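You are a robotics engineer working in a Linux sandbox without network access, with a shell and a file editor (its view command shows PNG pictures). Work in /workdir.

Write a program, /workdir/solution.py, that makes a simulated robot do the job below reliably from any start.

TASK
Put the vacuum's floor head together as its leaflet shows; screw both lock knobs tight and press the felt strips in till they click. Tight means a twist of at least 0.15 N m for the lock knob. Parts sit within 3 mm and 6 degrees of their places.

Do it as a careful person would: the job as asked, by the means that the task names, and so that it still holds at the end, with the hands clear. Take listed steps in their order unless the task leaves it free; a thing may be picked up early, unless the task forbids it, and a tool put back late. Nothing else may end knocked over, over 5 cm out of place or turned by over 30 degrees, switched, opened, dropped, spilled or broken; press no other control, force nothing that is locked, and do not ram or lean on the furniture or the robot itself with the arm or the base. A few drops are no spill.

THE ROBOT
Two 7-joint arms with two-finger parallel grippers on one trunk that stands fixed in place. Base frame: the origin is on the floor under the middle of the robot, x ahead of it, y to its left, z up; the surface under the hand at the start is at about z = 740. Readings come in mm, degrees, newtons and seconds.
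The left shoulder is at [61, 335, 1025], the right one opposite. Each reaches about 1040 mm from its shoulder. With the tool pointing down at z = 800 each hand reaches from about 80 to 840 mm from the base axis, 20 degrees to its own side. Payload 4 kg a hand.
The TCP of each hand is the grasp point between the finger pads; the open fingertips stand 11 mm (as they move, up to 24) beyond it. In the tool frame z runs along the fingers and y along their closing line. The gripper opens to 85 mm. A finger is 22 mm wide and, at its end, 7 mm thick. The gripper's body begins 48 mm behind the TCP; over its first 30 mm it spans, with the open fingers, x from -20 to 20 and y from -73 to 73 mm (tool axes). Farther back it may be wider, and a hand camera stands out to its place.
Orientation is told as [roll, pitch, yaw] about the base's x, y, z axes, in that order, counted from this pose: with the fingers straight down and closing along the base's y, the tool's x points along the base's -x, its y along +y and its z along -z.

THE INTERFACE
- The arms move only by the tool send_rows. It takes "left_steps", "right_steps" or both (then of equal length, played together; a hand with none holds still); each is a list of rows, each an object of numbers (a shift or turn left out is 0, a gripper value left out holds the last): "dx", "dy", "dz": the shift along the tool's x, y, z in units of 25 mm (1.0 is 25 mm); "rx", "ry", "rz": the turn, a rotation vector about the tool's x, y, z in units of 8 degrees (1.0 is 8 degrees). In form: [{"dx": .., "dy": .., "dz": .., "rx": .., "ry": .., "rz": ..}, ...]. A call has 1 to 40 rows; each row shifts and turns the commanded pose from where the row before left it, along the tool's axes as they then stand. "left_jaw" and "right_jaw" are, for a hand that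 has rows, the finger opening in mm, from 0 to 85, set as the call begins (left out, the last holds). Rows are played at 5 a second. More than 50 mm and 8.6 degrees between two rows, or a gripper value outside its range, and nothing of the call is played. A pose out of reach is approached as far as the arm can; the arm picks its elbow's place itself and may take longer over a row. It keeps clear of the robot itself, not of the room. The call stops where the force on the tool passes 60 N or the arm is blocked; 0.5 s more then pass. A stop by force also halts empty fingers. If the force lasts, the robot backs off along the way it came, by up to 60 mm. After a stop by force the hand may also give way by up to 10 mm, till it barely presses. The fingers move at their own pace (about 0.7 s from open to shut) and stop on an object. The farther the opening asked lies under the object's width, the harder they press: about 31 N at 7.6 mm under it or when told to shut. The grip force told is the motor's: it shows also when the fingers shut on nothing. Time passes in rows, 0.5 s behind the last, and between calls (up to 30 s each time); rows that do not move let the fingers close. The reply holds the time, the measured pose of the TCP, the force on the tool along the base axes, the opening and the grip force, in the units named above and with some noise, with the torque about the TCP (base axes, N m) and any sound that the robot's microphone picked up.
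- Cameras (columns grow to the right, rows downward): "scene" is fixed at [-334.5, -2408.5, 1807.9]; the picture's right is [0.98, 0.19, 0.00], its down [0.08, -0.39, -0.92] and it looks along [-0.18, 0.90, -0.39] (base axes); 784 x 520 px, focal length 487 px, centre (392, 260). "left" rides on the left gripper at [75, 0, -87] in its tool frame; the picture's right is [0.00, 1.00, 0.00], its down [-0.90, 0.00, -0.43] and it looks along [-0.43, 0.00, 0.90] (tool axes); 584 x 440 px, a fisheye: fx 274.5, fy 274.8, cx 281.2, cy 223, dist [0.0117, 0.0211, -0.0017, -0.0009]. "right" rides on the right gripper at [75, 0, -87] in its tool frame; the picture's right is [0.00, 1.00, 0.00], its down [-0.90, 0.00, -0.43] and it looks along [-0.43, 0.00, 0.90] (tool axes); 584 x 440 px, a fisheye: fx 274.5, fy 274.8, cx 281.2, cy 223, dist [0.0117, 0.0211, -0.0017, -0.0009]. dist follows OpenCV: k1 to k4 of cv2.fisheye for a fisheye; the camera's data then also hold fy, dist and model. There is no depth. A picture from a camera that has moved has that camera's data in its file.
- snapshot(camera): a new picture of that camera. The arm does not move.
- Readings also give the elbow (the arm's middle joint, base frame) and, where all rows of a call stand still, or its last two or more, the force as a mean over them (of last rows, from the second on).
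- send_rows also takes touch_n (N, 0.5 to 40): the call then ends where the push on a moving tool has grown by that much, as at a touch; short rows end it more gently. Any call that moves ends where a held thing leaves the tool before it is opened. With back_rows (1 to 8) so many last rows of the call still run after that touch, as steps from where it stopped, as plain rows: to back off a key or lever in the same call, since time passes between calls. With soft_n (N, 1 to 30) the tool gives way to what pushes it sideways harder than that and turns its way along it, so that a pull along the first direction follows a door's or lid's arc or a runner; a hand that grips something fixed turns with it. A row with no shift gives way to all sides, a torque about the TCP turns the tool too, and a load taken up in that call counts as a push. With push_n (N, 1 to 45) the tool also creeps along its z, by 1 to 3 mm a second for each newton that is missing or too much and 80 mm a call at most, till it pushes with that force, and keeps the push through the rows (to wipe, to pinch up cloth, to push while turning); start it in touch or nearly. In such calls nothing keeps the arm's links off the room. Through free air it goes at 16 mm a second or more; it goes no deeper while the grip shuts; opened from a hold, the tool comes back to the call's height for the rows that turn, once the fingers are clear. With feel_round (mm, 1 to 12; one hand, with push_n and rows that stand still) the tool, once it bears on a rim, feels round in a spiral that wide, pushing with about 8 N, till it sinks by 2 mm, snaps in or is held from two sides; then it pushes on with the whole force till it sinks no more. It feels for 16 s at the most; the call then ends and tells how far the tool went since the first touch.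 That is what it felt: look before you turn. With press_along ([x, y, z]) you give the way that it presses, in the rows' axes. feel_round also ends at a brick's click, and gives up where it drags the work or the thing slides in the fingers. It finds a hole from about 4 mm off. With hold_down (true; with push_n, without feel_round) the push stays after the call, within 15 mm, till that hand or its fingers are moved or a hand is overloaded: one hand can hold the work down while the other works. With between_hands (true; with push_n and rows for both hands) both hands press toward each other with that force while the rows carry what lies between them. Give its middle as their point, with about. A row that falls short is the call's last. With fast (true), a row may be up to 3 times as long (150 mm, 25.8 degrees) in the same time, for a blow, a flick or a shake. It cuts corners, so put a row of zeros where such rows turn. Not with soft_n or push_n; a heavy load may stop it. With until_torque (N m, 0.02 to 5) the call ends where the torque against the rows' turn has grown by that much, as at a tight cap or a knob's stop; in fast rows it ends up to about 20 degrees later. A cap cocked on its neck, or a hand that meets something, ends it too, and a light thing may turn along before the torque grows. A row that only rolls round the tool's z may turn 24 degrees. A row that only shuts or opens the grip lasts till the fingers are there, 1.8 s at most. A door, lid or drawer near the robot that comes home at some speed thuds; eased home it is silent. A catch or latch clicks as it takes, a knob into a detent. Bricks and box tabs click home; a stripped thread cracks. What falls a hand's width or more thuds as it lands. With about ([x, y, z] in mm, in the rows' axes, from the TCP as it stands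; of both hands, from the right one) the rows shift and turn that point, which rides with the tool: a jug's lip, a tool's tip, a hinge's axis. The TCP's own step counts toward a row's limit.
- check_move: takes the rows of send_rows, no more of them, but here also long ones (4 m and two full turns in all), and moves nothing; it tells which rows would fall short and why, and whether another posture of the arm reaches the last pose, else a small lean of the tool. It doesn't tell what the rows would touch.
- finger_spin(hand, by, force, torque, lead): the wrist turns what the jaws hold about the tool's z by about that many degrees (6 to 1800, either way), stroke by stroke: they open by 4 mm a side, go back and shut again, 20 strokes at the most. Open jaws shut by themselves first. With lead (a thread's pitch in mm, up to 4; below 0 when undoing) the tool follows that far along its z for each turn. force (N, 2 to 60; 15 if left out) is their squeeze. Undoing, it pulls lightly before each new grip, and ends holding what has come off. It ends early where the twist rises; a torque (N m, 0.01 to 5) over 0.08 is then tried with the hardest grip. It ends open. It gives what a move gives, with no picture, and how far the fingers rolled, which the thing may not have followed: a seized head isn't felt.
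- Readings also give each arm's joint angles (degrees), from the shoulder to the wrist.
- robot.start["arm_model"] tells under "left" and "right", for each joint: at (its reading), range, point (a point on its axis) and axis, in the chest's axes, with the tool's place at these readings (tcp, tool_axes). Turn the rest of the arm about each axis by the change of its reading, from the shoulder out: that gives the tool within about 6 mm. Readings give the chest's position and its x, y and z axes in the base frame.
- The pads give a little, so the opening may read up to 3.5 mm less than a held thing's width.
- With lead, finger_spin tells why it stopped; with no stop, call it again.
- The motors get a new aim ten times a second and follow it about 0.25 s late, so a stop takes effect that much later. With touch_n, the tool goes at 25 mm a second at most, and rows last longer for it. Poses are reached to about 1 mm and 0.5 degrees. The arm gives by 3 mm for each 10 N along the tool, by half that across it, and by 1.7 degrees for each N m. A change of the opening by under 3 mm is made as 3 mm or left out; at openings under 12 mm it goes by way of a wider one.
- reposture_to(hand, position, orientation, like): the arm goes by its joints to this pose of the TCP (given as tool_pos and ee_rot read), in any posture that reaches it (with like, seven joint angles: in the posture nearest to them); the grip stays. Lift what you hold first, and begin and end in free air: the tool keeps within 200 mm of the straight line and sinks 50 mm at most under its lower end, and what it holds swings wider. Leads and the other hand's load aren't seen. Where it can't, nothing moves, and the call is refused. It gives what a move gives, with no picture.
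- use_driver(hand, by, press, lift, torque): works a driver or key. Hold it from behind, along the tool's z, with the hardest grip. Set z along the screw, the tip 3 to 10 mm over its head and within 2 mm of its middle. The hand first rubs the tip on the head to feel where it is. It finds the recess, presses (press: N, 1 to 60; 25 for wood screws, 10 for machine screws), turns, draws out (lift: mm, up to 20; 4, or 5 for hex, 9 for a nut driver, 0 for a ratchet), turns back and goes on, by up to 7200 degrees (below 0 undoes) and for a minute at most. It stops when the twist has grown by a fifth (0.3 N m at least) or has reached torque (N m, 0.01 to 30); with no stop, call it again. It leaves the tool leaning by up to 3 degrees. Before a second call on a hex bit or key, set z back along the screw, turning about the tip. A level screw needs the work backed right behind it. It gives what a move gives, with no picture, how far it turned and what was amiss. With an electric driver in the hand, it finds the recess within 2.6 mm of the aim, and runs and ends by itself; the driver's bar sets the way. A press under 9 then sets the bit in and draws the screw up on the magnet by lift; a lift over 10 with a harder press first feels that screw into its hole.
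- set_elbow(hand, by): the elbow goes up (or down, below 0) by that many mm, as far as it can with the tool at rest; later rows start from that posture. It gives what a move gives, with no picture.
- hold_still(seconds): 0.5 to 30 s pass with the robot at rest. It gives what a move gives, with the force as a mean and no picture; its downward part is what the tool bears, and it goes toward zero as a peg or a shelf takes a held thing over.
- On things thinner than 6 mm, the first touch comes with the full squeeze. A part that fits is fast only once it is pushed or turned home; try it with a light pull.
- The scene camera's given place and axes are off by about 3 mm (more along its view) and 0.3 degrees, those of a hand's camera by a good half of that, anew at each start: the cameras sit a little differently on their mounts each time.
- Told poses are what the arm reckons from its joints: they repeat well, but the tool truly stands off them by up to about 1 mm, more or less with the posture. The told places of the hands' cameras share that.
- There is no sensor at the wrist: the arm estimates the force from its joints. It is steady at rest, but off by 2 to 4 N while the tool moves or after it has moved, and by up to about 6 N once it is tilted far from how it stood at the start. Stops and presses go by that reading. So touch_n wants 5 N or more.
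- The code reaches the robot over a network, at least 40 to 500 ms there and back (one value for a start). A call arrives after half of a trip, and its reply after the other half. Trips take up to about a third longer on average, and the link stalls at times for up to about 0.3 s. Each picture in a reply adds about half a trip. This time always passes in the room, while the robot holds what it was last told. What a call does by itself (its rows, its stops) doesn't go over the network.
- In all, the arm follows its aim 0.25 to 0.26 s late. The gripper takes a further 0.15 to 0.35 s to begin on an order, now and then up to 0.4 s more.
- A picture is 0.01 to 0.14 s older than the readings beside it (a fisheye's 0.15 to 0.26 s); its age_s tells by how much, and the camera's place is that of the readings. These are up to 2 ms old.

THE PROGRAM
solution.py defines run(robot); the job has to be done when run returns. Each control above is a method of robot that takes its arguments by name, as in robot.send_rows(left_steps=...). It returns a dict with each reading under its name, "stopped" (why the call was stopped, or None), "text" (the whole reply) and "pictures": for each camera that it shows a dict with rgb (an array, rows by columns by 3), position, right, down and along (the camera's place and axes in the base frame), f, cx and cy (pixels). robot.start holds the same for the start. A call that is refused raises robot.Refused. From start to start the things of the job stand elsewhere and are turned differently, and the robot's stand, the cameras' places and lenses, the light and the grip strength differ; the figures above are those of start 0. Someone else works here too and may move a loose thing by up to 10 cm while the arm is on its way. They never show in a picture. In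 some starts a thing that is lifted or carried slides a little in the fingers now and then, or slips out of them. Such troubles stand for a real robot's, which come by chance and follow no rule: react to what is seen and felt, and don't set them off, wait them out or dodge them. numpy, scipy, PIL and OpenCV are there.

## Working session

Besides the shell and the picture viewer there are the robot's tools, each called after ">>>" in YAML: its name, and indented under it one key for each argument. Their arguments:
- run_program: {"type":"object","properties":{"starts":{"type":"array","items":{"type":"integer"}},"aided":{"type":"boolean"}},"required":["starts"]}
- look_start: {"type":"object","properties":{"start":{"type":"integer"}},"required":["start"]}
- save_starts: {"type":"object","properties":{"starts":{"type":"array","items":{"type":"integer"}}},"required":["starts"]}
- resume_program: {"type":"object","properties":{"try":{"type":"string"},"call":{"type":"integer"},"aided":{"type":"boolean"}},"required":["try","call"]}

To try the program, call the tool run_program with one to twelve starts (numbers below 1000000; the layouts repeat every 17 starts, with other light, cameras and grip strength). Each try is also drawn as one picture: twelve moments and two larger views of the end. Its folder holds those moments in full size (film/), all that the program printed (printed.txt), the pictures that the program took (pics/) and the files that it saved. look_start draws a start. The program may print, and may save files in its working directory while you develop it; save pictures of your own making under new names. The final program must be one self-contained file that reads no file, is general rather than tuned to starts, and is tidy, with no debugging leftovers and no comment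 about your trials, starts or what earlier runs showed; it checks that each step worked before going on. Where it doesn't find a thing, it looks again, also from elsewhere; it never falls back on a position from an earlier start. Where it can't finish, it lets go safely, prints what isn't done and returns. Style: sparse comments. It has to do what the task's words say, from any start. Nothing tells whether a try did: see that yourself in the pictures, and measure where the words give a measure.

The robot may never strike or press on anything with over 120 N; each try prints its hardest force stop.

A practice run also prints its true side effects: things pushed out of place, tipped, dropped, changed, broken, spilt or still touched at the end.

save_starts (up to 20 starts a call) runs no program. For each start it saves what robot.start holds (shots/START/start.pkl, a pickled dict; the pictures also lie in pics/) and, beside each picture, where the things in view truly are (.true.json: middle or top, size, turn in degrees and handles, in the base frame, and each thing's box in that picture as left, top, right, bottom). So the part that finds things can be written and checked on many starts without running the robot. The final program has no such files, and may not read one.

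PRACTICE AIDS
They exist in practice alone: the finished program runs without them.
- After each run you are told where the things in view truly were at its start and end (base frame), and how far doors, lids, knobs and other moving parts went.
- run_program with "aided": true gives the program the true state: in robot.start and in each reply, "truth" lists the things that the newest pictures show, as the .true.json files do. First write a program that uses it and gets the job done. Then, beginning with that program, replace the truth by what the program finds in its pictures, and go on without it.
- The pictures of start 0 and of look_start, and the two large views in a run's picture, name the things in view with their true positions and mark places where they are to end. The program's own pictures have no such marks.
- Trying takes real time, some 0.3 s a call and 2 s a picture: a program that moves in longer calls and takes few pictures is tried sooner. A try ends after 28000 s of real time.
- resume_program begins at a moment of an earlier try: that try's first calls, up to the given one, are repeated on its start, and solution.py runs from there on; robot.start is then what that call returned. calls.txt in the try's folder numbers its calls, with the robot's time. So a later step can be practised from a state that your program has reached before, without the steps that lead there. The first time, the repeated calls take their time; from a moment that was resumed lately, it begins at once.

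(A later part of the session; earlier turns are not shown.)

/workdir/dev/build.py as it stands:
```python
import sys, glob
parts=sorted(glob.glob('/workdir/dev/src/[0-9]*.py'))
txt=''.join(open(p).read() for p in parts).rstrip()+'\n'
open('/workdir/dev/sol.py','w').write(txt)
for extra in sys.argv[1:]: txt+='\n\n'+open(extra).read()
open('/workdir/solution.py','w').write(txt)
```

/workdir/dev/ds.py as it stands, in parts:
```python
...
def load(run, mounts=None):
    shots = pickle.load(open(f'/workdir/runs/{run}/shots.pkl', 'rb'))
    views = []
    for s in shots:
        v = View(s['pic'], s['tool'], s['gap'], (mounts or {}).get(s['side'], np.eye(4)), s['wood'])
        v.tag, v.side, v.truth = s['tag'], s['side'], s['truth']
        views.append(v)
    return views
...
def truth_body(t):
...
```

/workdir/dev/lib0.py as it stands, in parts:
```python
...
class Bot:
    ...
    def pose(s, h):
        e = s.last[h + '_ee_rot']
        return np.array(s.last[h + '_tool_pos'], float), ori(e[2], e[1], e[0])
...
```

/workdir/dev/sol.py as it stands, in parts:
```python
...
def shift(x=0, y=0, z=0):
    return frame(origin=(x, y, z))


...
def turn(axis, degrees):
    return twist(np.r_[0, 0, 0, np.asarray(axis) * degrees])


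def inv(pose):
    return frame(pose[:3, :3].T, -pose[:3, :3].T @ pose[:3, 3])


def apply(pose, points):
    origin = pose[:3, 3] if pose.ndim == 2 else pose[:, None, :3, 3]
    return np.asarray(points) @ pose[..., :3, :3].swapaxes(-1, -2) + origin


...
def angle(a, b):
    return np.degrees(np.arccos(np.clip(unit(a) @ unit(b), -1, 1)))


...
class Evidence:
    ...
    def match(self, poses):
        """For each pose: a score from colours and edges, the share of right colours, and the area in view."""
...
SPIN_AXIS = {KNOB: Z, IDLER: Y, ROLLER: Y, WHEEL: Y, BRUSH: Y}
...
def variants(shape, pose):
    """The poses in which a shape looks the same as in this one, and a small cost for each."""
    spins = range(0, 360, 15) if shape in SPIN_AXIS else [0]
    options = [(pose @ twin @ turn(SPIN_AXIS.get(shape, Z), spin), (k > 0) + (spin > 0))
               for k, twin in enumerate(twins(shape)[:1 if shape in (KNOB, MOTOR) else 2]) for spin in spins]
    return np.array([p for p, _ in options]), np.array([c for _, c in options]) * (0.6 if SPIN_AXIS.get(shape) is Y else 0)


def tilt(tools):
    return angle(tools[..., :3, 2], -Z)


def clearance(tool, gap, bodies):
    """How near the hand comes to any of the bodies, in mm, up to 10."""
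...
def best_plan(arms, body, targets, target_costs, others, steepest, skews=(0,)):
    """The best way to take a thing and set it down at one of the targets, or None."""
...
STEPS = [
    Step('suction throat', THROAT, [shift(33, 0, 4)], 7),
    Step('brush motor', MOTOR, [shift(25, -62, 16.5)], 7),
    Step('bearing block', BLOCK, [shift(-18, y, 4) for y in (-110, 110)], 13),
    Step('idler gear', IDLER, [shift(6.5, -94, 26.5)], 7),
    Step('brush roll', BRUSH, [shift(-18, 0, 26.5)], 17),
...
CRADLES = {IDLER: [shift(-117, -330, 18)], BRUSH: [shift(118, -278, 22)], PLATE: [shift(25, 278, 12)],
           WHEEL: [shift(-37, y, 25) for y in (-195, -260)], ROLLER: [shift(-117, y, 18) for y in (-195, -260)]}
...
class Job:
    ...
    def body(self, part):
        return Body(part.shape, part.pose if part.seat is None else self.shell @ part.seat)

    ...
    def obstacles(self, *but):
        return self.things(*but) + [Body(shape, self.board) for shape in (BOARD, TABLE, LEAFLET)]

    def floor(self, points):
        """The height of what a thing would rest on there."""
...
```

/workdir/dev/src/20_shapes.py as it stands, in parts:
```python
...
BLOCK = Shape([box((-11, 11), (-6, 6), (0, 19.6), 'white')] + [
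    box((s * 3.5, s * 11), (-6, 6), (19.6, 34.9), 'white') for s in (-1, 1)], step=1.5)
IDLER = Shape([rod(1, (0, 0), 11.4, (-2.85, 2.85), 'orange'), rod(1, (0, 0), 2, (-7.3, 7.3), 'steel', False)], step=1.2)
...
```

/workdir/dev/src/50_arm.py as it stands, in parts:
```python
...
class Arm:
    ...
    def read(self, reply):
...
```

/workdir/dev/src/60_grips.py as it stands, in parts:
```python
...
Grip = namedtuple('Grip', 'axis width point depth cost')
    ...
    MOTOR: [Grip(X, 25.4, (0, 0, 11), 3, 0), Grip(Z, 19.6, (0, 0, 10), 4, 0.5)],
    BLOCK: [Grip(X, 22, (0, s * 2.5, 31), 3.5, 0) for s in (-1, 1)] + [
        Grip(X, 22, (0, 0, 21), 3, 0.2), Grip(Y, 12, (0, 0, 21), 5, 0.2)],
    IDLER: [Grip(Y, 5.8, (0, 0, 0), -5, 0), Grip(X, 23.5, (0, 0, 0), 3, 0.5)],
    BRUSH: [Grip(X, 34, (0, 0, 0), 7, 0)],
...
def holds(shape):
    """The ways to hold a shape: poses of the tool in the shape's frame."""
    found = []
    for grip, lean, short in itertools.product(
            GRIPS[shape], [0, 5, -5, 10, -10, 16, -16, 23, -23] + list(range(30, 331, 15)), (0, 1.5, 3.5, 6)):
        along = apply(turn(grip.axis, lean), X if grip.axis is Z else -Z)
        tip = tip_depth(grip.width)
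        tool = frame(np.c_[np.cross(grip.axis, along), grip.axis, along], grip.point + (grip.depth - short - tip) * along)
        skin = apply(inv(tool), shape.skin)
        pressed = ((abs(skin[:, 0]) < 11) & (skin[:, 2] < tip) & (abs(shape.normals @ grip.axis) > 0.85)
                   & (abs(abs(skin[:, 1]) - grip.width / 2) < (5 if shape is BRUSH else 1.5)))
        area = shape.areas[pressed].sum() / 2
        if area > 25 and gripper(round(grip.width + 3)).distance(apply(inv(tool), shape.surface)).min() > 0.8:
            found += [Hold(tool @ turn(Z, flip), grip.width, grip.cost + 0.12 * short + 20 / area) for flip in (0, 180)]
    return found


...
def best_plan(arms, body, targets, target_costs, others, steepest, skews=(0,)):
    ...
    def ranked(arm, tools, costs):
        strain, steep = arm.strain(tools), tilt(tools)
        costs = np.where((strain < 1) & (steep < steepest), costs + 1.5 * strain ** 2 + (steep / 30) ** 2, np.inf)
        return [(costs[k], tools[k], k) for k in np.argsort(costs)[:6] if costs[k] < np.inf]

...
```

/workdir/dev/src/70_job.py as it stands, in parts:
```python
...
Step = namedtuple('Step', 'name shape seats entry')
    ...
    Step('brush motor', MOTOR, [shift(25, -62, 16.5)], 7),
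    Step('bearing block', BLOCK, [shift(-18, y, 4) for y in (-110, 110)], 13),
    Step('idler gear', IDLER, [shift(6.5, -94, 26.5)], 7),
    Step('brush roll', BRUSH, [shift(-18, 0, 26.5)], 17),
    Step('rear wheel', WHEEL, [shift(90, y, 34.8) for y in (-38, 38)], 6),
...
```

View /workdir/start0/pics/000_left.png

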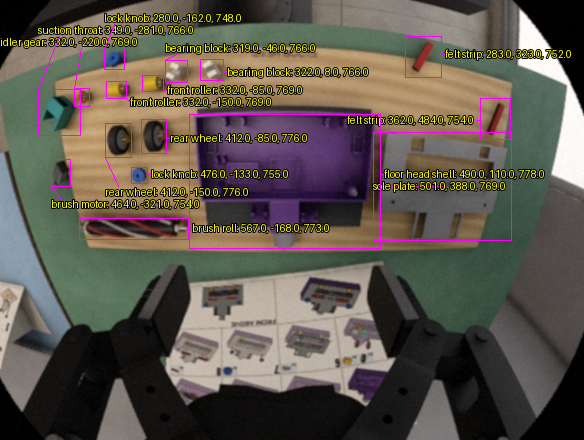

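```bash
cd /workdir; cat dev/e5.py; cat runs/006_start7/printed.txt | cut -c1-260 | head -120
```

```text
def tip(g): return 11 + np.sqrt(57.15**2 - (g / 2 - 5.35)**2) - 43.4
def run(robot):
    b = Bot(robot)
    cur = {'left': 0, 'right': 0}
    def still(h, n=2, jaw=None): return b.send(h, [{'dx': 0}] * n, jaw)
    def go(h, p, yaw, jaw=None, fine=False, step=45.):
        while abs(yaw - cur[h]) > 120:
            cur[h] += 120 * np.sign(yaw - cur[h]); b.move(h, b.pose(h)[0], ori(cur[h]))
        cur[h] = yaw
        b.send(h, b.rows(h, p, ori(yaw), step), jaw)
        if fine:
            for i in range(6):
                e = np.array(p) - b.pose(h)[0]
                if np.hypot(*e[:2]) < .35 and abs(e[2]) < .6: break
                b.send(h, b.rows(h, b.pose(h)[0] + .6 * e, b.pose(h)[1]))
    def rep(t, h):
        r = b.last
        print(t, r['t'], r[h + '_tool_pos'], r[h + '_ee_rot'], 'F', r[h + '_ft_force'], 'T', r[h + '_ft_torque'], 'g', r[h + '_finger_gap'], r[h + '_finger_force'], r['stopped'], [l for l in r['text'].split('\n') if not l.startswith(('left', 'right', 'chest', 't:'))])
    def tru(h, name):
        p = b.snap(h, name.replace(' ', '_'))
        print('   truth', [(t['name'], t['centre'], t['yaw'], t['tilt'], t['foot_top_z']) for t in p['truth'] if t['name'] in (name, 'floor head shell')] if isinstance(p['truth'], list) else p['truth'])
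    def pick(h, name, xy, ztip, yaw, w, extra=10):
        z = ztip + tip(w)
        go(h, [*b.pose(h)[0][:2], 880], cur[h]); go(h, [*xy, 880], yaw, w + extra)
        go(h, [*xy, z + 8], yaw, step=20); go(h, [*xy, z], yaw, fine=True)
        still(h, 4, max(0, w - 8)); rep('grip ' + name, h)
        go(h, [*xy, z + 20], yaw, step=10); go(h, [*xy, 880], yaw)
    def place(h, name, xy, ztip, yaw, w, above, extra=8, force=10):
        z = ztip + tip(w)
        go(h, [*xy, 880], yaw); go(h, [*xy, z + above + 6], yaw, step=20); go(h, [*xy, z + above], yaw, fine=True); tru(h, name)
        b.send(h, [{'dz': .04}] * int(above + 4), touch_n=7); rep('touch (want %.1f)' % z, h)
        if b.pose(h)[0][2] > z + 1.2:
            b.send(h, [{'dz': 0}] * 3, push_n=force, feel_round=4); rep('feel', h)
        tru(h, name)
        if extra:
            still(h, 3, w + extra); rep('open', h)
            go(h, [*b.pose(h)[0][:2], z + 25], yaw, step=10); go(h, [*xy, z + 50], yaw); tru(h, name)
    O = np.array([549., 60.]); Z = 751
    def rot(a, v): a = np.radians(a); return np.array([v[0] * np.cos(a) - v[1] * np.sin(a), v[0] * np.sin(a) + v[1] * np.cos(a)])
    go('left', [400, 450, 1000], 0)
    pick('right', 'throat', np.array([578.2, -318.8]) + rot(88, (10, 0)), 749 + 17, -92, 38); place('right', 'suction throat', O + (43, 0), Z + 3 + 17, -180, 38, 8)
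    pick('right', 'motor', [519.9, -322.6], 749 + 8, -80, 26); place('right', 'brush motor', O + (25, -62), Z + 15.5 + 8, -90, 26, 8)
    pick('right', 'idler', [432, -270], 769 + 5, 0, 6, 8); place('right', 'idler gear', O + (6.5, -94), Z + 25.4 + 5, 0, 6, 18, 4)
    pick('right', 'block', np.array([412, -94]) + rot(171, (0, 2.5)), 749 + 27.5, -99, 22); place('right', 'bearing block', O + (-18, -107.5), Z + 3 + 27.5, -90, 22, 15, 6)
    go('right', [450, -200, 950], 0)
    pick('left', 'block', np.array([432, 351]) + rot(74, (0, -2.5)), 749 + 25, 164, 22); place('left', 'bearing block', O + (-18, 107.5), Z + 3 + 25, 90, 22, 15, 6)
    go('left', [450, 400, 950], 90)
    pick('right', 'roll', [667, -218], 773 - 7, -90, 34); place('right', 'brush roll', O + (-18, 0), Z + 25.4 - 7, -90, 30, 20, 12)
    for y, s in ((-135, 1), (-200, -1)):
        pick('right', 'wheel', [512, y], 776 + 9, 0, 14); place('right', 'rear wheel', O + (90, 38 * s), Z + 33.9 + 9, 0, 14, 28)
    for y, s in ((-135, 1), (-200, -1)):
        pick('right', 'roller', [432, y], 769 + 4.5, 0, 20, 8); place('right', 'front roller', O + (-50, 70 * s), Z + 35.9 + 4.5, 0, 20, 16)
    go('right', [450, -200, 950], 0)
    pick('left', 'plate', [574 + 17, 338], 763 + 5, 90, 8); b.snap('left', 'plate_held'); place('left', 'sole plate', O + (17, 0), Z + 39 + 5, 90, 8, 22)
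    go('left', [600, 338, 900], 90); b.snap('left', 'under')
    pick('left', 'knob', [488, 358], 749 + 2.5, 90, 26); place('left', 'lock knob', O + (48, 100), Z + 54 + 2.5, 90, 26, 4, 0, 6)
    for i in range(3):
        b.last = {**b.last, **robot.finger_spin(hand='left', by=1080, lead=1.0, torque=0.2)}; rep('spin', 'left'); tru('left', 'lock knob')
    b.save()
grip throat 13.5 [578.8, -308.9, 789.3] [0.3, -0.1, -92.3] F [2.8, 2.1, -1.7] T [-0.37, 0.19, -0.06] g 38.1 26.3 None []
   truth [('suction throat', [583.0, 60.0, 779.0], -90.0, 0, [761.0, 796.0]), ('floor head shell', [590.0, 60.0, 778.0], -90.0, 0, [751.0, 805.0])]
touch (want 794.1) 23.6 [591.9, 60.3, 795.4] [-0.1, 0.0, 179.8] F [1.1, 1.5, 1.7] T [-0.26, 0.06, 0.12] g 38.1 26.7 stopped in row 12 (right hand): the force on the tool changed by as much as was asked; the commanded pose now lies on the row's line, as far alo
feel 40.8 [588.4, 61.6, 795.3] [0.4, 0.5, 178.3] F [0.0, -6.0, 8.9] T [-0.13, 0.03, -0.01] g 38.1 26.8 None ['the right tool went since the first touch: [-3.6, 1.2, -0.1]']
   truth [('suction throat', [579.0, 62.0, 773.0], -92.0, 0, [755.0, 790.0]), ('floor head shell', [587.0, 61.0, 778.0], -92.0, 0, [751.0, 805.0])]
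open 42.8 [588.3, 61.5, 795.2] [0.4, 0.5, 178.3] F [1.5, 0.9, -1.2] T [-0.03, 0.1, 0.07] g 46.1 0.1 None []
   truth [('suction throat', [579.0, 61.0, 772.0], -91.0, 0, [755.0, 790.0]), ('floor head shell', [587.0, 61.0, 778.0], -92.0, 0, [751.0, 805.0])]
grip motor 53.9 [519.9, -322.3, 781.1] [0.2, -0.4, -80.1] F [1.5, 1.5, 0.1] T [-0.13, 0.15, 0.19] g 25.9 26.0 None []
   truth [('brush motor', [574.0, -10.0, 785.0], -90.0, 0, [774.0, 795.0]), ('floor head shell', [587.0, 61.0, 778.0], -92.0, 0, [751.0, 805.0])]
touch (want 798.7) 64.5 [574.3, -1.6, 806.1] [-0.1, -0.2, -90.1] F [0.6, 2.5, -2.3] T [-0.28, 0.05, 0.01] g 25.9 26.6 stopped in row 7 (right hand): the force on the tool changed by as much as was asked; the commanded pose now lies on the row's line, as far al
feel 72.6 [568.9, -0.9, 800.0] [-0.2, -0.9, -90.4] F [0.6, 1.4, 0.0] T [-0.16, -0.21, 0.11] g 25.9 27.0 stopped in row 3 (right hand): it sank and bears again, or is held from two sides; the commanded pose is now the measured one ['the right tool went since th
   truth [('brush motor', [569.0, -9.0, 778.0], -91.0, 0, [768.0, 788.0]), ('floor head shell', [587.0, 59.0, 778.0], -92.0, 0, [751.0, 805.0])]
open 74.2 [568.8, -0.9, 800.0] [-0.2, -0.9, -90.4] F [0.6, 1.5, -0.5] T [-0.18, -0.19, 0.11] g 33.9 0.1 None []
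   truth [('brush motor', [569.0, -9.0, 778.0], -91.0, 0, [768.0, 788.0]), ('floor head shell', [587.0, 59.0, 778.0], -92.0, 0, [751.0, 805.0])]
grip idler 89.1 [431.9, -270.3, 798.2] [0.2, 0.0, -0.2] F [1.4, 1.5, -1.2] T [-0.1, 0.18, 0.04] g 6.1 32.3 None []
   truth [('idler gear', [555.0, -35.0, 794.0], -90.0, 15, [779.0, 809.0]), ('floor head shell', [587.0, 59.0, 778.0], -92.0, 0, [751.0, 805.0])]
touch (want 806.1) 103.2 [554.9, -33.8, 812.7] [0.1, 0.0, 0.1] F [0.8, -0.2, 0.6] T [0.19, 0.0, 0.04] g 6.1 33.1 stopped in row 15 (right hand): the force on the tool changed by as much as was asked; the commanded pose now lies on the row's line, as far along 
feel 110.9 [549.1, -31.7, 807.0] [-0.2, 0.1, 0.0] F [0.4, 3.3, 0.2] T [-0.42, -0.16, 0.02] g 6.1 32.5 stopped in row 3 (right hand): it sank and bears again, or is held from two sides; the commanded pose is now the measured one ['the right tool went since the 
   truth [('idler gear', [549.0, -32.0, 778.0], -90.0, 15, [763.0, 793.0]), ('floor head shell', [586.0, 61.0, 778.0], -92.0, 0, [751.0, 805.0])]
open 112.3 [549.1, -31.7, 807.0] [-0.2, 0.0, 0.0] F [0.4, 3.2, -0.5] T [-0.45, -0.16, 0.01] g 9.9 0.0 None []
   truth [('idler gear', [549.0, -32.0, 778.0], -90.0, 15, [763.0, 793.0]), ('floor head shell', [586.0, 61.0, 778.0], -92.0, 0, [751.0, 805.0])]
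grip block 122.5 [411.6, -96.5, 801.0] [0.0, 0.0, -99.2] F [0.7, 0.8, 1.2] T [0.02, 0.04, 0.16] g 22.1 26.5 None []
   truth [('bearing block', [432.0, 351.0, 766.0], 164.0, 0, [749.0, 784.0]), ('bearing block', [531.0, -45.0, 787.0], 90.0, 0, [769.0, 804.0]), ('floor head shell', [586.0, 61.0, 778.0], -92.0, 0, [751.0, 805.0])]
touch (want 806.0) 134.3 [531.4, -47.9, 818.9] [0.1, 0.0, -90.0] F [2.3, 0.2, -0.9] T [0.03, 0.25, -0.12] g 22.1 26.4 stopped in row 8 (right hand): the force on the tool changed by as much as was asked; the commanded pose now lies on the row's line, as far al
feel 146.6 [525.8, -47.9, 807.1] [-0.5, -1.9, -91.1] F [1.1, 1.9, -0.8] T [-0.3, 0.11, -0.04] g 22.1 26.8 stopped in row 3 (right hand): it sank and bears again, or is held from two sides; the commanded pose is now the measured one ['the right tool went since 
   truth [('bearing block', [432.0, 351.0, 766.0], 164.0, 0, [749.0, 784.0]), ('bearing block', [526.0, -47.0, 773.0], 89.0, 5, [755.0, 791.0]), ('floor head shell', [587.0, 61.0, 778.0], -91.0, 0, [751.0, 805.0])]
open 148.2 [525.8, -47.9, 807.1] [-0.5, -1.8, -91.1] F [1.3, 2.3, -1.4] T [-0.27, 0.08, -0.03] g 28.0 0.1 None []
   truth [('bearing block', [432.0, 351.0, 766.0], 164.0, 0, [749.0, 784.0]), ('bearing block', [526.0, -48.0, 772.0], 89.0, 0, [755.0, 790.0]), ('floor head shell', [587.0, 61.0, 778.0], -91.0, 0, [751.0, 805.0])]
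move left [400.1 449.7 879.3] -> [400.6 450.5 880. ] [0.0, 0.0, 120.1] F [0.3, 0.4, -0.6] gap 85.1 0.0 None t 157.8
grip block 167.7 [434.6, 350.1, 798.7] [-0.1, 0.3, 163.9] F [-1.2, -0.2, -0.6] T [0.15, -0.13, -0.05] g 22.1 26.5 None []
   truth [('bearing block', [531.0, 171.0, 786.0], 90.0, 0, [768.0, 803.0]), ('bearing block', [526.0, -48.0, 772.0], 89.0, 0, [755.0, 790.0]), ('floor head shell', [587.0, 61.0, 778.0], -91.0, 0, [751.0, 805.0])]
touch (want 803.5) 179.7 [530.9, 167.7, 805.0] [0.1, -0.1, 90.1] F [-0.7, 1.5, 0.8] T [0.11, -0.01, -0.02] g 22.1 26.8 stopped in row 17 (left hand): the force on the tool changed by as much as was asked; the commanded pose now lies on the row's line, as far a
feel 196.9 [531.3, 168.1, 804.7] [-0.2, 0.0, 88.4] F [0.3, -0.8, 7.0] T [0.12, -0.04, -0.02] g 22.1 26.4 None ['the left tool went since the first touch: [0.6, 0.2, -0.2]']
   truth [('bearing block', [531.0, 171.0, 773.0], 88.0, 0, [755.0, 790.0]), ('bearing block', [525.0, -49.0, 772.0], 88.0, 0, [755.0, 790.0]), ('floor head shell', [587.0, 60.0, 778.0], -92.0, 0, [751.0, 805.0])]
open 198.9 [531.1, 168.1, 804.7] [-0.2, 0.0, 88.4] F [-0.3, 0.2, -0.1] T [0.1, 0.08, -0.01] g 28.0 0.0 None []
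   truth [('bearing block', [531.0, 171.0, 772.0], 88.0, 0, [755.0, 790.0]), ('bearing block', [525.0, -49.0, 772.0], 88.0, 0, [755.0, 790.0]), ('floor head shell', [587.0, 59.0, 778.0], -92.0, 0, [751.0, 805.0])]
grip roll 215.9 [667.3, -218.0, 789.8] [-0.2, 0.0, -89.9] F [1.9, 3.1, 0.9] T [-0.52, 0.12, 0.09] g 33.9 26.2 None []
   truth [('brush roll', [531.0, 60.0, 797.0], -90.0, 15, [775.0, 819.0]), ('floor head shell', [587.0, 59.0, 778.0], -92.0, 0, [751.0, 805.0])]
touch (want 793.3) 225.9 [530.8, 59.5, 803.1] [-0.3, -0.4, -90.1] F [1.0, 1.3, 1.0] T [-0.33, -0.08, 0.14] g 33.9 26.7 stopped in row 14 (right hand): the force on the tool changed by as much as was asked; the commanded pose now lies on the row's line, as far 
feel 233.4 [527.4, 61.7, 794.3] [0.0, 1.9, -91.3] F [0.6, 0.1, 1.5] T [-0.26, -0.03, 0.02] g 33.6 26.5 stopped in row 3 (right hand): it sank and bears again, or is held from two sides; the commanded pose is now the measured one ['the right tool went since the
   truth [('brush roll', [527.0, 62.0, 778.0], -92.0, 13, [757.0, 798.0]), ('floor head shell', [587.0, 59.0, 778.0], -92.0, 0, [751.0, 805.0])]
open 235.1 [528.1, 61.6, 794.3] [0.0, 1.9, -91.2] F [1.3, 2.2, -2.0] T [-0.43, 0.05, 0.08] g 41.9 0.0 None []
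   truth [('brush roll', [528.0, 62.0, 778.0], -92.0, 15, [757.0, 799.0]), ('floor head shell', [587.0, 59.0, 778.0], -92.0, 0, [751.0, 805.0])]
grip wheel 249.2 [511.8, -134.8, 810.0] [-0.1, 0.0, 0.2] F [3.0, 1.3, -0.8] T [-0.17, 0.4, 0.17] g 14.1 29.7 None []
   truth [('rear wheel', [639.0, 98.0, 814.0], -90.0, 15, [785.0, 844.0]), ('rear wheel', [512.0, -200.0, 776.0], -90.0, 15, [747.0, 805.0]), ('floor head shell', [587.0, 59.0, 778.0], -92.0, 0, [751.0, 805.0])]
touch (want 818.6) 263.2 [639.0, 97.8, 848.0] [0.4, -0.3, -0.3] F [1.5, 1.0, 1.4] T [0.01, 0.24, 0.0] g 14.1 29.5 stopped in row 8 (right hand): the force on the tool changed by as much as was asked; the commanded pose now lies on the row's line, as far along 
feel 278.8 [631.4, 105.7, 819.6] [-0.7, 0.4, 1.0] F [-2.9, -1.1, 6.5] T [-0.2, -0.03, 0.1] g 14.1 29.6 None ['the right tool went since the first touch: [-6.3, 8.8, -4.6]']
   truth [('rear wheel', [631.0, 105.0, 786.0], -89.0, 15, [757.0, 815.0]), ('rear wheel', [512.0, -200.0, 776.0], -90.0, 15, [747.0, 805.0]), ('floor head shell', [583.0, 66.0, 778.0], -88.0, 0, [751.0, 805.0])]
open 281.3 [631.3, 105.7, 819.6] [-0.7, 0.4, 1.0] F [0.6, 1.7, -2.1] T [-0.23, -0.13, 0.05] g 22.1 0.0 None []
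   truth [('rear wheel', [631.0, 105.0, 786.0], -89.0, 15, [757.0, 815.0]), ('rear wheel', [512.0, -200.0, 776.0], -90.0, 15, [747.0, 805.0]), ('floor head shell', [583.0, 66.0, 778.0], -88.0, 0, [751.0, 805.0])]
grip wheel 296.1 [512.4, -199.9, 810.6] [-0.2, 0.2, -0.1] F [1.8, 3.1, -0.5] T [-0.3, 0.06, -0.13] g 14.1 29.5 None []
   truth [('rear wheel', [631.0, 105.0, 786.0], -89.0, 15, [757.0, 815.0]), ('rear wheel', [639.0, 22.0, 814.0], -90.0, 16, [785.0, 844.0]), ('floor head shell', [583.0, 66.0, 778.0], -88.0, 0, [751.0, 805.0])]
touch (want 818.6) 310.0 [639.3, 21.2, 848.9] [0.1, 0.1, 0.0] F [1.2, 3.1, 0.1] T [-0.29, 0.16, 0.14] g 14.1 29.3 stopped in row 7 (right hand): the force on the tool changed by as much as was asked; the commanded pose now lies on the row's line, as far along 
feel 327.2 [635.8, 24.1, 849.1] [0.5, 0.4, -0.8] F [-2.9, 4.7, 8.5] T [-0.26, 0.31, 0.01] g 14.1 29.6 None ['the right tool went since the first touch: [-2.8, 2.4, 0.2]']
   truth [('rear wheel', [629.0, 105.0, 786.0], -91.0, 15, [757.0, 815.0]), ('rear wheel', [635.0, 24.0, 815.0], -91.0, 15, [785.0, 844.0]), ('floor head shell', [579.0, 67.0, 778.0], -91.0, 0, [751.0, 805.0])]
open 329.2 [635.8, 24.0, 849.1] [0.3, 0.2, -0.6] F [1.4, 2.4, -0.2] T [-0.3, 0.12, 0.0] g 22.1 0.0 None []
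   truth [('rear wheel', [629.0, 105.0, 786.0], -91.0, 15, [757.0, 815.0]), ('rear wheel', [747.0, 36.0, 764.0], -96.0, 33, [731.0, 797.0]), ('floor head shell', [580.0, 67.0, 778.0], -91.0, 0, [751.0, 805.0])]
grip roller 339.8 [431.7, -135.1, 798.0] [-0.3, 0.1, -0.1] F [2.7, 2.8, 0.4] T [-0.29, 0.13, 0.0] g 20.0 27.0 None []
   truth [('front roller', [499.0, 130.0, 803.0], -89.0, 15, [791.0, 815.0]), ('floor head shell', [579.0, 67.0, 778.0], -91.0, 0, [751.0, 805.0])]
touch (want 816.0) 348.8 [499.5, 129.7, 828.8] [0.1, 0.2, 0.4] F [1.0, 1.2, 1.4] T [-0.04, -0.02, 0.06] g 20.0 26.4 stopped in row 10 (right hand): the force on the tool changed by as much as was asked; the commanded pose now lies on the row's line, as far alo
feel 366.8 [499.6, 136.0, 814.9] [0.1, 0.4, -1.3] F [0.9, 3.7, 1.5] T [-0.36, 0.01, 0.25] g 20.0 26.8 stopped in row 3 (right hand): it sank and bears again, or is held from two sides; the commanded pose is now the measured one ['the right tool went since the 
   truth [('front roller', [500.0, 136.0, 786.0], -91.0, 15, [774.0, 798.0]), ('floor head shell', [580.0, 64.0, 778.0], -92.0, 0, [751.0, 805.0])]
open 368.5 [499.6, 135.9, 814.9] [0.1, 0.4, -1.3] F [1.2, 3.4, 0.7] T [-0.51, 0.01, 0.25] g 28.0 0.0 None []
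   truth [('front roller', [499.0, 136.0, 786.0], -92.0, 17, [773.0, 799.0]), ('front roller', [432.0, -200.0, 769.0], -90.0, 15, [757.0, 781.0]), ('floor head shell', [580.0, 64.0, 778.0], -92.0, 0, [751.0, 805.0])]
grip roller 382.0 [431.4, -199.4, 798.4] [0.3, -0.1, -0.3] F [2.6, 0.3, -0.6] T [0.15, 0.11, -0.01] g 20.0 27.4 None []
   truth [('front roller', [499.0, 136.0, 786.0], -92.0, 18, [773.0, 799.0]), ('front roller', [500.0, -10.0, 802.0], -90.0, 16, [790.0, 815.0]), ('floor head shell', [580.0, 64.0, 778.0], -92.0, 0, [751.0, 805.0])]
touch (want 816.0) 393.0 [499.9, -10.5, 826.5] [0.1, -0.3, 0.1] F [0.4, 2.3, 1.6] T [-0.24, 0.03, -0.09] g 20.0 26.7 stopped in row 10 (right hand): the force on the tool changed by as much as was asked; the commanded pose now lies on the row's line, as far al
feel 410.2 [499.6, -10.1, 824.8] [0.6, 0.3, -1.6] F [-4.8, 4.7, 8.8] T [-0.14, 0.33, -0.1] g 20.0 27.2 None ['the right tool went since the first touch: [-0.6, 0.1, -1.2]']
   truth [('front roller', [503.0, 134.0, 786.0], -94.0, 15, [774.0, 798.0]), ('front roller', [499.0, -10.0, 796.0], -92.0, 13, [783.0, 808.0]), ('floor head shell', [581.0, 59.0, 778.0], -94.0, 0, [751.0, 805.0])]
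open 412.7 [499.4, -10.2, 825.2] [0.5, 0.2, -1.6] F [1.2, 1.1, 1.3] T [-0.16, 0.21, -0.18] g 28.0 0.0 None []
   truth [('front roller', [503.0, 134.0, 786.0], -94.0, 13, [774.0, 798.0]), ('front roller', [497.0, -6.0, 794.0], -79.0, 23, [778.0, 810.0]), ('floor head shell', [581.0, 59.0, 778.0], -94.0, 0, [751.0, 805.0])]
grip plate 425.0 [590.8, 338.0, 792.5] [0.1, 0.4, 90.4] F [0.2, 0.7, -0.3] T [-0.04, 0.05, 0.08] g 8.0 33.1 None []
   truth [('sole plate', [576.0, 61.0, 818.0], -90.0, 0, [811.0, 826.0]), ('floor head shell', [581.0, 59.0, 778.0], -94.0, 0, [751.0, 805.0])]
touch (want 819.7) 436.2 [566.3, 59.9, 835.4] [-0.3, 0.0, 89.6] F [0.1, 0.3, 1.3] T [-0.06, -0.15, 0.07] g 8.0 33.7 stopped in row 12 (left hand): the force on the tool changed by as much as was asked; the commanded pose now lies on the row's line, as far alon
feel 453.3 [563.3, 58.8, 831.0] [-0.9, 0.6, 89.1] F [-7.9, 1.3, 8.8] T [0.23, -0.21, 0.44] g 8.3 33.5 None ['the left tool went since the first touch: [-3.0, -1.0, -3.9]']
   truth [('sole plate', [574.0, 59.0, 810.0], -91.0, 7, [792.0, 828.0]), ('floor head shell', [581.0, 58.0, 778.0], -94.0, 0, [751.0, 805.0])]
open 455.6 [562.9, 58.5, 831.3] [-1.1, 0.6, 89.1] F [-0.2, -0.6, 0.3] T [0.19, 0.02, 0.08] g 15.7 0.0 None []
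   truth [('sole plate', [574.0, 59.0, 810.0], -90.0, 7, [791.0, 828.0]), ('floor head shell', [581.0, 58.0, 778.0], -94.0, 0, [751.0, 805.0])]
grip knob 471.5 [488.2, 358.6, 775.9] [0.0, 0.1, 90.5] F [-0.6, -0.2, 0.1] T [0.03, -0.08, 0.13] g 25.9 26.2 None []
   truth [('lock knob', [596.0, 160.0, 815.0], -6.0, 1, [809.0, 821.0]), ('lock knob', [579.0, -226.0, 755.0], 89.0, 0, [749.0, 761.0]), ('floor head shell', [581.0, 58.0, 778.0], -94.0, 0, [751.0, 805.0])]
touch (want 831.7) 481.0 [597.7, 160.0, 832.4] [-0.1, -0.4, 90.0] F [0.4, -0.1, 2.4] T [0.09, 0.07, 0.13] g 25.9 26.5 stopped in row 8 (left hand): the force on the tool changed by as much as was asked; the commanded pose now lies on the row's line, as far alo
   truth [('lock knob', [597.0, 160.0, 811.0], -6.0, 0, [805.0, 818.0]), ('lock knob', [579.0, -226.0, 755.0], 89.0, 0, [749.0, 761.0]), ('floor head shell', [581.0, 58.0, 778.0], -94.0, 0, [751.0, 805.0])]
spin 516.9 [600.0, 161.4, 833.1] [-0.1, -0.2, 149.6] F [0.3, 0.6, 0.4] T [0.08, 0.03, 0.05] g 0.0 27.4 the grip shut on nothing ['fingers rolled: 300.0', 'strokes: 3', 'stopped: the grip shut on nothing']
   truth [('lock knob', [589.0, 205.0, 755.0], 97.0, 180, [749.0, 761.0]), ('lock knob', [579.0, -226.0, 755.0], 89.0, 0, [749.0, 761.0]), ('floor head shell', [581.0, 58.0, 778.0], -94.0, 0, [751.0, 805.0])]
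spin 519.1 [600.0, 161.4, 833.1] [-0.1, -0.2, 149.6] F [0.3, 0.6, 0.4] T [0.08, 0.02, 0.07] g 0.0 27.8 the jaws are shut, and hold nothing ['fingers rolled: 0.0', 'strokes: 0', 'stopped: the jaws are shut, and hold nothing']
   truth [('lock knob', [589.0, 205.0, 755.0], 97.0, 180, [749.0, 761.0]), ('lock knob', [579.0, -226.0, 755.0], 89.0, 0, [749.0, 761.0]), ('floor head shell', [581.0, 58.0, 778.0], -94.0, 0, [751.0, 805.0])]
spin 521.2 [600.0, 161.4, 833.1] [-0.1, -0.2, 149.6] F [0.3, 0.7, 0.5] T [0.07, 0.03, 0.05] g 0.0 27.5 the jaws are shut, and hold nothing ['fingers rolled: 0.0', 'strokes: 0', 'stopped: the jaws are shut, and hold nothing']
   truth [('lock knob', [589.0, 205.0, 755.0], 97.0, 180, [749.0, 761.0]), ('lock knob', [579.0, -226.0, 755.0], 89.0, 0, [749.0, 761.0]), ('floor head shell', [581.0, 58.0, 778.0], -94.0, 0, [751.0, 805.0])]
```

```bash
cd /workdir; python3 - <<'E'
import re
txt=open('starts.txt').read().split('START ')[1:]
for blk in txt:
    L=blk.strip().split('\n'); n=L[0].split()[0]
    rows=[]
    for l in L[1:]:
        m=re.match(r'\s*([a-z ]+?)\s+(\[.*?\]) (\[.*?\]) (\S+) (\S+) (\[.*\])',l)
        rows.append((m[1],eval(m[2]),float(m[4]),int(m[5]),eval(m[6])))
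    sh=[r for r in rows if 'shell' in r[0]][0][1]
    o=(sh[0]-41,sh[1])
    print(n,'shell',o,'|',' '.join('%s(%d,%d,y%d%s)'%(r[0].split()[1][:3],r[1][0]-o[0],r[1][1]-o[1],r[2],(',T%d'%r[3] if r[3] else '')) for r in rows if r[0] in('bearing block','brush motor','felt strip','lock knob','suction throat')))
E
```

```text
0 shell (449.0, 110.0) | blo(-130,-156,y61) blo(-127,-102,y-64) mot(15,-431,y-49,T15) str(-166,213,y-33,T16) str(-87,374,y-18) kno(-169,-272,y38,T21) kno(27,-243,y81) thr(-100,-391,y47)
1 shell (599.0, 60.0) | blo(-198,31,y-168,T90) blo(-142,-92,y121) mot(-141,-382,y15) str(-170,303,y-144,T14) str(-135,124,y-109) kno(-150,-43,y-64) kno(31,-298,y-53) thr(196,-337,y5,T16)
2 shell (549.0, 60.0) | blo(-191,11,y117,T90) blo(-173,110,y38) mot(49,-368,y-168) str(-133,217,y71) str(125,200,y-99) kno(-153,-150,y-104) kno(-133,-97,y-40) thr(-153,-390,y-134)
3 shell (449.0, 10.0) | blo(-144,86,y103) blo(-109,-20,y-134) mot(-137,-141,y-157) str(-57,266,y-61) str(-51,371,y75) kno(-166,-203,y-24,T50) kno(-126,-392,y-47) thr(47,-300,y-114)
4 shell (499.0, 10.0) | blo(-173,126,y-131) blo(-123,81,y41) mot(-122,-28,y-47) str(-75,259,y-179) str(-20,203,y-8) kno(-176,65,y-106) kno(41,-183,y-156) thr(58,-242,y90)
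5 shell (549.0, 160.0) | blo(-130,32,y-153) blo(-67,305,y-121) mot(-128,-382,y-102) str(-162,188,y17,T17) str(-140,330,y88) kno(-129,112,y-4) kno(106,153,y82) thr(-36,-368,y58)
6 shell (449.0, 10.0) | blo(-173,221,y73) blo(-151,182,y65) mot(35,-286,y-18) str(-177,381,y-89,T90) str(-98,223,y-109) kno(-151,-90,y111) kno(9,228,y164) thr(198,-342,y22,T20)
7 shell (549.0, 60.0) | blo(-137,-154,y81) blo(-117,291,y164) mot(-28,-390,y-80) str(-125,122,y-42) str(-106,385,y54) kno(-61,298,y-5) kno(30,-286,y89) thr(29,-379,y-2)
8 shell (449.0, 60.0) | blo(-194,379,y83,T90) blo(-106,112,y-154) mot(-146,-429,y-62,T17) str(-148,264,y21) str(-135,211,y-179) kno(-119,-74,y91) kno(-26,-402,y85) thr(46,-278,y33)
9 shell (599.0, 60.0) | blo(-150,-225,y178) blo(36,-252,y54) mot(53,-399,y-145) str(-155,121,y-24) str(-135,301,y-179) kno(-169,-316,y-157,T23) kno(-61,-359,y107) thr(46,-205,y-90)
10 shell (549.0, 110.0) | blo(-159,-50,y78) blo(44,-165,y160) mot(52,-405,y18) str(-161,243,y-25,T18) str(-50,343,y95) kno(-150,-138,y-51) kno(111,191,y-158) thr(55,-325,y-104)
11 shell (599.0, 10.0) | blo(-147,-81,y110) blo(-91,367,y128) mot(-95,-419,y-43,T25) str(-103,114,y57) str(-65,242,y51) kno(-179,-335,y26) kno(-144,8,y-117) thr(17,-360,y-111)
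12 shell (499.0, 10.0) | blo(-170,-137,y17) blo(-102,-154,y110) mot(-11,-376,y-55) str(-129,364,y50) str(-106,82,y-98) kno(-87,271,y-28) kno(-72,174,y36) thr(50,-307,y-7)
13 shell (499.0, 60.0) | blo(-157,-177,y-27) blo(-86,135,y-16) mot(-57,-415,y-71) str(-106,324,y113) str(1,317,y-88) kno(-178,146,y-140) kno(41,-350,y86) thr(187,-310,y113,T15)
14 shell (499.0, 110.0) | blo(-147,239,y-13) blo(-100,1,y-63) mot(-172,-413,y137,T32) str(-79,376,y68) str(110,201,y-125) kno(-166,-328,y23,T50) kno(-165,160,y-121,T52) thr(33,-353,y145)
15 shell (499.0, 60.0) | blo(-126,-69,y-72) blo(-78,316,y171) mot(-139,-427,y-16,T29) str(-119,370,y125) str(-72,196,y-57) kno(-169,-179,y166,T22) kno(-167,-20,y16,T43) thr(-104,93,y-157)
16 shell (399.0, 60.0) | blo(-126,-32,y104) blo(-111,-156,y101) mot(-55,-306,y10) str(-181,121,y-68,T90) str(-66,386,y-60) kno(-166,-409,y135,T44) kno(-156,-153,y1) thr(48,-281,y163)
```

```bash
cd /workdir/dev; cat > t_plan.py <<'E'
import re, sys, time, pickle
from ds import *
sol.note=lambda *a: None
def layouts():
    for blk in open('/workdir/starts.txt').read().split('START ')[1:]:
        L=blk.strip().split('\n'); rows=[]
        for l in L[1:]:
            m=re.match(r'\s*([a-z ]+?)\s+(\[.*?\]) (\[.*?\]) (\S+) (\S+) (\[.*\])',l)
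            rows.append(dict(name=m[1],centre=eval(m[2]),yaw=float(m[4]),tilt=int(m[5]),foot_top_z=eval(m[6])))
        yield int(L[0].split()[0]),rows
class R: pass
def make(n,rows):
    R.start=pickle.load(open(f'/workdir/shots/{n}/start.pkl','rb')); job=Job(R)
    c=[r for r in rows if 'shell' in r['name']][0]['centre']; job.shell=job.board=shift(c[0]-41,c[1],751)
    for r in rows:
        if 'shell' in r['name']: continue
        b=truth_body(r); P=b.pose
        if b.shape not in CRADLES and r['tilt']:
            mid=shift(*r['centre']); loc=apply(inv(job.board),r['centre'])
            if r['tilt']==90: P=mid@turn(Z,r['yaw']+90)@turn(X if b.shape is BLOCK else Y,90)@shift(*-b.shape.middle)
            else:
                out=-X if loc[0]<-150 and abs(loc[1])<415 else X if loc[0]>170 else Y*np.sign(loc[1])
                P=mid@turn(np.cross(Z,out),r['tilt'])@turn(Z,r['yaw']+90)@shift(*-b.shape.middle)
                sk=apply(P,b.shape.skin); P=shift(z=(job.floor(sk)-sk[:,2]).max())@P
        next(p for p in job.parts if p.shape is b.shape and p.pose is None).pose=P
    return job
if __name__=='__main__':
  for n,rows in layouts():
    if str(n) not in sys.argv[1:]: continue
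    job=make(n,rows); print('layout',n,job.shell[:3,3])
    for step in STEPS:
        for seat in step.seats:
            part=min((p for p in job.parts if p.step is step and p.seat is None),key=lambda p:p.pose[1,3])
            t0=time.time(); plan,cost=best_plan(job.arms,job.body(part),*variants(part.shape,job.shell@seat),job.obstacles(part),30)
            print('  %-15s'%part.name,'tilt %3.0f'%angle(part.pose[:3,2],Z),'%.1fs'%(time.time()-t0),None if plan is None else (plan.arm.side,'w%.0f o%.0f'%(plan.hold.width,plan.opening),'tilts %.0f %.0f'%(tilt(plan.pick),tilt(plan.target@plan.hold.tool)),'cost %.1f/%.1f'%(cost,plan.hold.cost),'clr %.1f %.1f'%(clearance(plan.pick,plan.opening,job.obstacles(part)),clearance(plan.target@plan.hold.tool,plan.hold.width+4,job.obstacles(part)))))
            part.seat=seat
E
python3 build.py; python3 t_plan.py 7 14
```

```text
layout 7 [549.  60. 751.]
  suction throat  tilt   0 0.7s ('right', 'w38 o54', 'tilts 5 5', 'cost 0.5/0.1', 'clr 8.8 6.8')
  brush motor     tilt   0 0.3s ('right', 'w25 o49', 'tilts 0 0', 'cost 0.7/0.1', 'clr 10.0 3.3')
  bearing block   tilt   0 1.9s ('left', 'w22 o46', 'tilts 5 5', 'cost 1.0/0.2', 'clr 10.0 2.6')
  bearing block   tilt   0 0.2s ('left', 'w22 o46', 'tilts 0 0', 'cost 0.8/0.3', 'clr 10.0 3.7')
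  idler gear      tilt   0 7.3s None
  brush roll      tilt   0 0.4s ('right', 'w34 o50', 'tilts 0 0', 'cost 0.5/0.1', 'clr 10.0 5.3')
  rear wheel      tilt   0 0.6s ('right', 'w14 o38', 'tilts 5 5', 'cost 0.9/0.1', 'clr 9.2 2.7')
  rear wheel      tilt   0 0.3s ('left', 'w14 o38', 'tilts 0 0', 'cost 0.6/0.1', 'clr 9.5 3.7')
  front roller    tilt   0 0.9s ('left', 'w20 o44', 'tilts 0 0', 'cost 1.2/0.5', 'clr 9.1 3.1')
  front roller    tilt   0 0.7s ('left', 'w20 o44', 'tilts 0 0', 'cost 1.2/0.5', 'clr 9.1 3.1')
  sole plate      tilt   0 0.5s ('left', 'w8 o32', 'tilts 0 0', 'cost 0.7/0.1', 'clr 10.0 6.8')
  lock knob       tilt   0 0.7s ('right', 'w25 o49', 'tilts 0 0', 'cost 1.0/0.2', 'clr 5.3 2.8')
  lock knob       tilt   0 0.5s ('left', 'w25 o49', 'tilts 0 0', 'cost 1.0/0.2', 'clr 5.3 2.8')
  felt strip      tilt   0 1.3s ('right', 'w12 o36', 'tilts 0 0', 'cost 1.2/0.5', 'clr 6.5 3.2')
  felt strip      tilt   0 0.5s ('left', 'w12 o36', 'tilts 0 0', 'cost 1.2/0.5', 'clr 6.5 3.2')
layout 14 [499. 110. 751.]
  suction throat  tilt   0 0.1s ('right', 'w38 o62', 'tilts 0 0', 'cost 0.5/0.1', 'clr 10.0 7.1')
  brush motor     tilt  32 0.1s ('left', 'w25 o41', 'tilts 26 10', 'cost 2.4/0.3', 'clr 7.1 2.9')
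  bearing block   tilt   0 3.2s ('left', 'w22 o32', 'tilts 0 0', 'cost 1.1/0.4', 'clr 8.1 3.5')
  bearing block   tilt   0 0.2s ('left', 'w22 o46', 'tilts 10 10', 'cost 1.1/0.2', 'clr 10.0 3.3')
  idler gear      tilt   0 7.2s None
  brush roll      tilt   0 0.1s ('right', 'w34 o50', 'tilts 0 0', 'cost 0.5/0.1', 'clr 10.0 5.3')
  rear wheel      tilt   0 0.3s ('left', 'w14 o38', 'tilts 0 0', 'cost 0.6/0.1', 'clr 9.5 3.7')
  rear wheel      tilt   0 0.3s ('left', 'w14 o38', 'tilts 0 0', 'cost 0.6/0.1', 'clr 9.5 3.7')
  front roller    tilt   0 0.8s ('left', 'w20 o44', 'tilts 0 0', 'cost 1.2/0.5', 'clr 9.1 3.1')
  front roller    tilt   0 0.7s ('left', 'w20 o44', 'tilts 0 0', 'cost 1.2/0.5', 'clr 9.1 3.1')
  sole plate      tilt   0 0.0s ('left', 'w8 o32', 'tilts 0 0', 'cost 0.7/0.1', 'clr 10.0 6.8')
  lock knob       tilt  50 0.6s ('left', 'w25 o49', 'tilts 27 23', 'cost 3.8/0.7', 'clr 7.6 2.0')
  lock knob       tilt  52 0.4s ('right', 'w25 o49', 'tilts 29 23', 'cost 4.0/0.7', 'clr 8.7 2.0')
  felt strip      tilt   0 0.6s ('left', 'w12 o36', 'tilts 0 0', 'cost 1.2/0.5', 'clr 6.5 3.2')
  felt strip      tilt   0 0.5s ('left', 'w12 o36', 'tilts 0 0', 'cost 1.2/0.5', 'clr 6.5 3.2')
```

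```bash
cd /workdir/dev; python3 - <<'E'
import re
p='src/60_grips.py'; s=open(p).read()
s=s.replace("IDLER: [Grip(Y, 5.8, (0, 0, 0), -5, 0), Grip(X, 23.5, (0, 0, 0), 3, 0.5)],","IDLER: [Grip(Y, 5.8, (-6, 0, 0), -4.8, 0), Grip(X, 23.5, (0, 0, 0), 3, 0.5)],")
s=s.replace("BLOCK: [Grip(X, 22, (0, s * 2.5, 31), 3.5, 0) for s in (-1, 1)] + [","BLOCK: [Grip(X, 22, (0, y, 31), 3.5, 0) for y in (-2.5, -0.5, 0.5, 2.5)] + [")
s=s.replace("""        along = apply(turn(grip.axis, lean)""","""        if lean and grip.axis is SPIN_AXIS.get(shape):
            continue
        along = apply(turn(grip.axis, lean)""")
s=s.replace("costs + 1.5 * strain ** 2 + (steep / 30) ** 2","costs + 1.5 * strain ** 2 + steep / 25 + (steep / 40) ** 2")
open(p,'w').write(s)
p='src/70_job.py'; s=open(p).read()
a="    Step('bearing block', BLOCK, [shift(-18, y, 4) for y in (-110, 110)], 13),\n"
b="    Step('idler gear', IDLER, [shift(6.5, -94, 26.5)], 7),\n"
s=s.replace(a+b,b+a)
open(p,'w').write(s)
E
python3 build.py; export OMP_NUM_THREADS=1; (python3 t_plan.py 0 1 2 3 4 5 6 7 >/tmp/o1 & python3 t_plan.py 8 9 10 11 12 13 14 15 16 > /tmp/o2; wait); cat /tmp/o1 /tmp/o2 | awk '/layout/ || /None/ || !/tilts 0 0/'; grep -h -E 'idler|block' /tmp/o1 | head -9
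```

```text
layout 0 [449. 110. 751.]
  brush motor     tilt  15 0.4s ('right', 'w25 o49', 'tilts 15 0', 'cost 1.9/0.1', 'clr 7.7 3.3')
  lock knob       tilt  21 1.7s ('left', 'w25 o49', 'tilts 5 16', 'cost 2.5/0.7', 'clr 5.5 3.2')
  felt strip      tilt  16 0.9s ('right', 'w12 o36', 'tilts 12 5', 'cost 2.3/0.4', 'clr 7.0 2.2')
layout 1 [599.  60. 751.]
  suction throat  tilt  16 0.1s None
  bearing block   tilt  90 0.1s None
  rear wheel      tilt   0 0.2s ('right', 'w14 o38', 'tilts 0 15', 'cost 2.4/0.5', 'clr 10.0 4.0')
  felt strip      tilt  14 0.6s ('left', 'w12 o36', 'tilts 9 16', 'cost 3.2/0.8', 'clr 7.7 2.1')
layout 2 [549.  60. 751.]
  bearing block   tilt  90 0.1s None
layout 3 [449.  10. 751.]
  lock knob       tilt   0 0.9s ('right', 'w25 o49', 'tilts 5 5', 'cost 2.3/0.4', 'clr 5.9 3.3')
  lock knob       tilt  50 0.0s None
layout 4 [499.  10. 751.]
layout 5 [549. 160. 751.]
  felt strip      tilt  17 0.9s ('right', 'w12 o36', 'tilts 17 0', 'cost 3.3/0.5', 'clr 6.4 3.2')
layout 6 [449.  10. 751.]
  suction throat  tilt  20 0.1s ('right', 'w38 o62', 'tilts 19 5', 'cost 2.2/0.1', 'clr 3.9 5.8')
  felt strip      tilt  90 0.0s None
layout 7 [549.  60. 751.]
layout 8 [449.  60. 751.]
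  brush motor     tilt  17 0.3s ('right', 'w25 o49', 'tilts 17 0', 'cost 3.0/0.1', 'clr 8.7 3.3')
  bearing block   tilt  90 0.1s None
layout 9 [599.  60. 751.]
  suction throat  tilt   0 0.1s ('right', 'w38 o54', 'tilts 5 5', 'cost 1.2/0.1', 'clr 6.5 6.8')
  rear wheel      tilt   0 0.2s ('right', 'w14 o38', 'tilts 0 15', 'cost 2.4/0.5', 'clr 10.0 4.0')
  lock knob       tilt  23 1.2s ('left', 'w25 o49', 'tilts 18 5', 'cost 2.3/0.4', 'clr 5.6 3.3')
layout 10 [549. 110. 751.]
  felt strip      tilt  18 1.2s ('left', 'w12 o36', 'tilts 8 16', 'cost 3.5/0.8', 'clr 5.1 2.1')
layout 11 [599.  10. 751.]
  brush motor     tilt  25 0.1s ('right', 'w25 o35', 'tilts 25 0', 'cost 2.2/0.1', 'clr 5.4 3.3')
  rear wheel      tilt   0 0.2s ('right', 'w14 o38', 'tilts 0 15', 'cost 2.4/0.5', 'clr 10.0 4.0')
  lock knob       tilt   0 0.4s ('right', 'w25 o49', 'tilts 5 5', 'cost 1.6/0.4', 'clr 5.8 3.3')
layout 12 [499.  10. 751.]
layout 13 [499.  60. 751.]
  suction throat  tilt  15 0.1s ('right', 'w38 o62', 'tilts 7 10', 'cost 1.6/0.1', 'clr 10.0 4.4')
  lock knob       tilt   0 1.6s ('left', 'w25 o41', 'tilts 5 5', 'cost 2.1/0.4', 'clr 4.4 3.3')
layout 14 [499. 110. 751.]
  brush motor     tilt  32 0.1s ('left', 'w25 o41', 'tilts 26 10', 'cost 3.4/0.3', 'clr 7.1 2.9')
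  lock knob       tilt  50 0.6s ('left', 'w25 o49', 'tilts 27 23', 'cost 5.2/0.7', 'clr 7.6 2.0')
  lock knob       tilt  52 0.4s ('right', 'w25 o49', 'tilts 29 23', 'cost 5.4/0.7', 'clr 8.7 2.0')
layout 15 [499.  60. 751.]
  brush motor     tilt  29 0.1s ('right', 'w25 o31', 'tilts 29 0', 'cost 3.0/0.3', 'clr 3.5 4.8')
  lock knob       tilt  22 1.7s ('left', 'w25 o49', 'tilts 17 5', 'cost 2.3/0.4', 'clr 5.8 3.3')
  lock knob       tilt  43 1.8s ('right', 'w25 o49', 'tilts 20 23', 'cost 4.2/0.7', 'clr 8.4 2.0')
layout 16 [399.  60. 751.]
  lock knob       tilt  44 0.0s None
  felt strip      tilt  90 0.0s None
  idler gear      tilt   0 0.6s ('left', 'w6 o30', 'tilts 0 0', 'cost 1.8/0.2', 'clr 8.0 1.1')
  bearing block   tilt   0 4.0s ('left', 'w22 o38', 'tilts 0 0', 'cost 1.4/0.3', 'clr 6.4 1.7')
  bearing block   tilt   0 0.3s ('left', 'w22 o46', 'tilts 0 0', 'cost 0.8/0.3', 'clr 10.0 3.7')
  idler gear      tilt   0 0.4s ('right', 'w6 o30', 'tilts 0 0', 'cost 1.8/0.2', 'clr 8.0 1.1')
  bearing block   tilt   0 2.5s ('right', 'w22 o46', 'tilts 0 0', 'cost 1.3/0.3', 'clr 10.0 1.6')
  bearing block   tilt  90 0.1s None
  idler gear      tilt   0 0.4s ('right', 'w6 o30', 'tilts 0 0', 'cost 1.8/0.2', 'clr 8.0 1.1')
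  bearing block   tilt  90 0.1s None
  bearing block   tilt   0 0.3s ('left', 'w22 o46', 'tilts 0 0', 'cost 0.9/0.3', 'clr 10.0 3.7')
```

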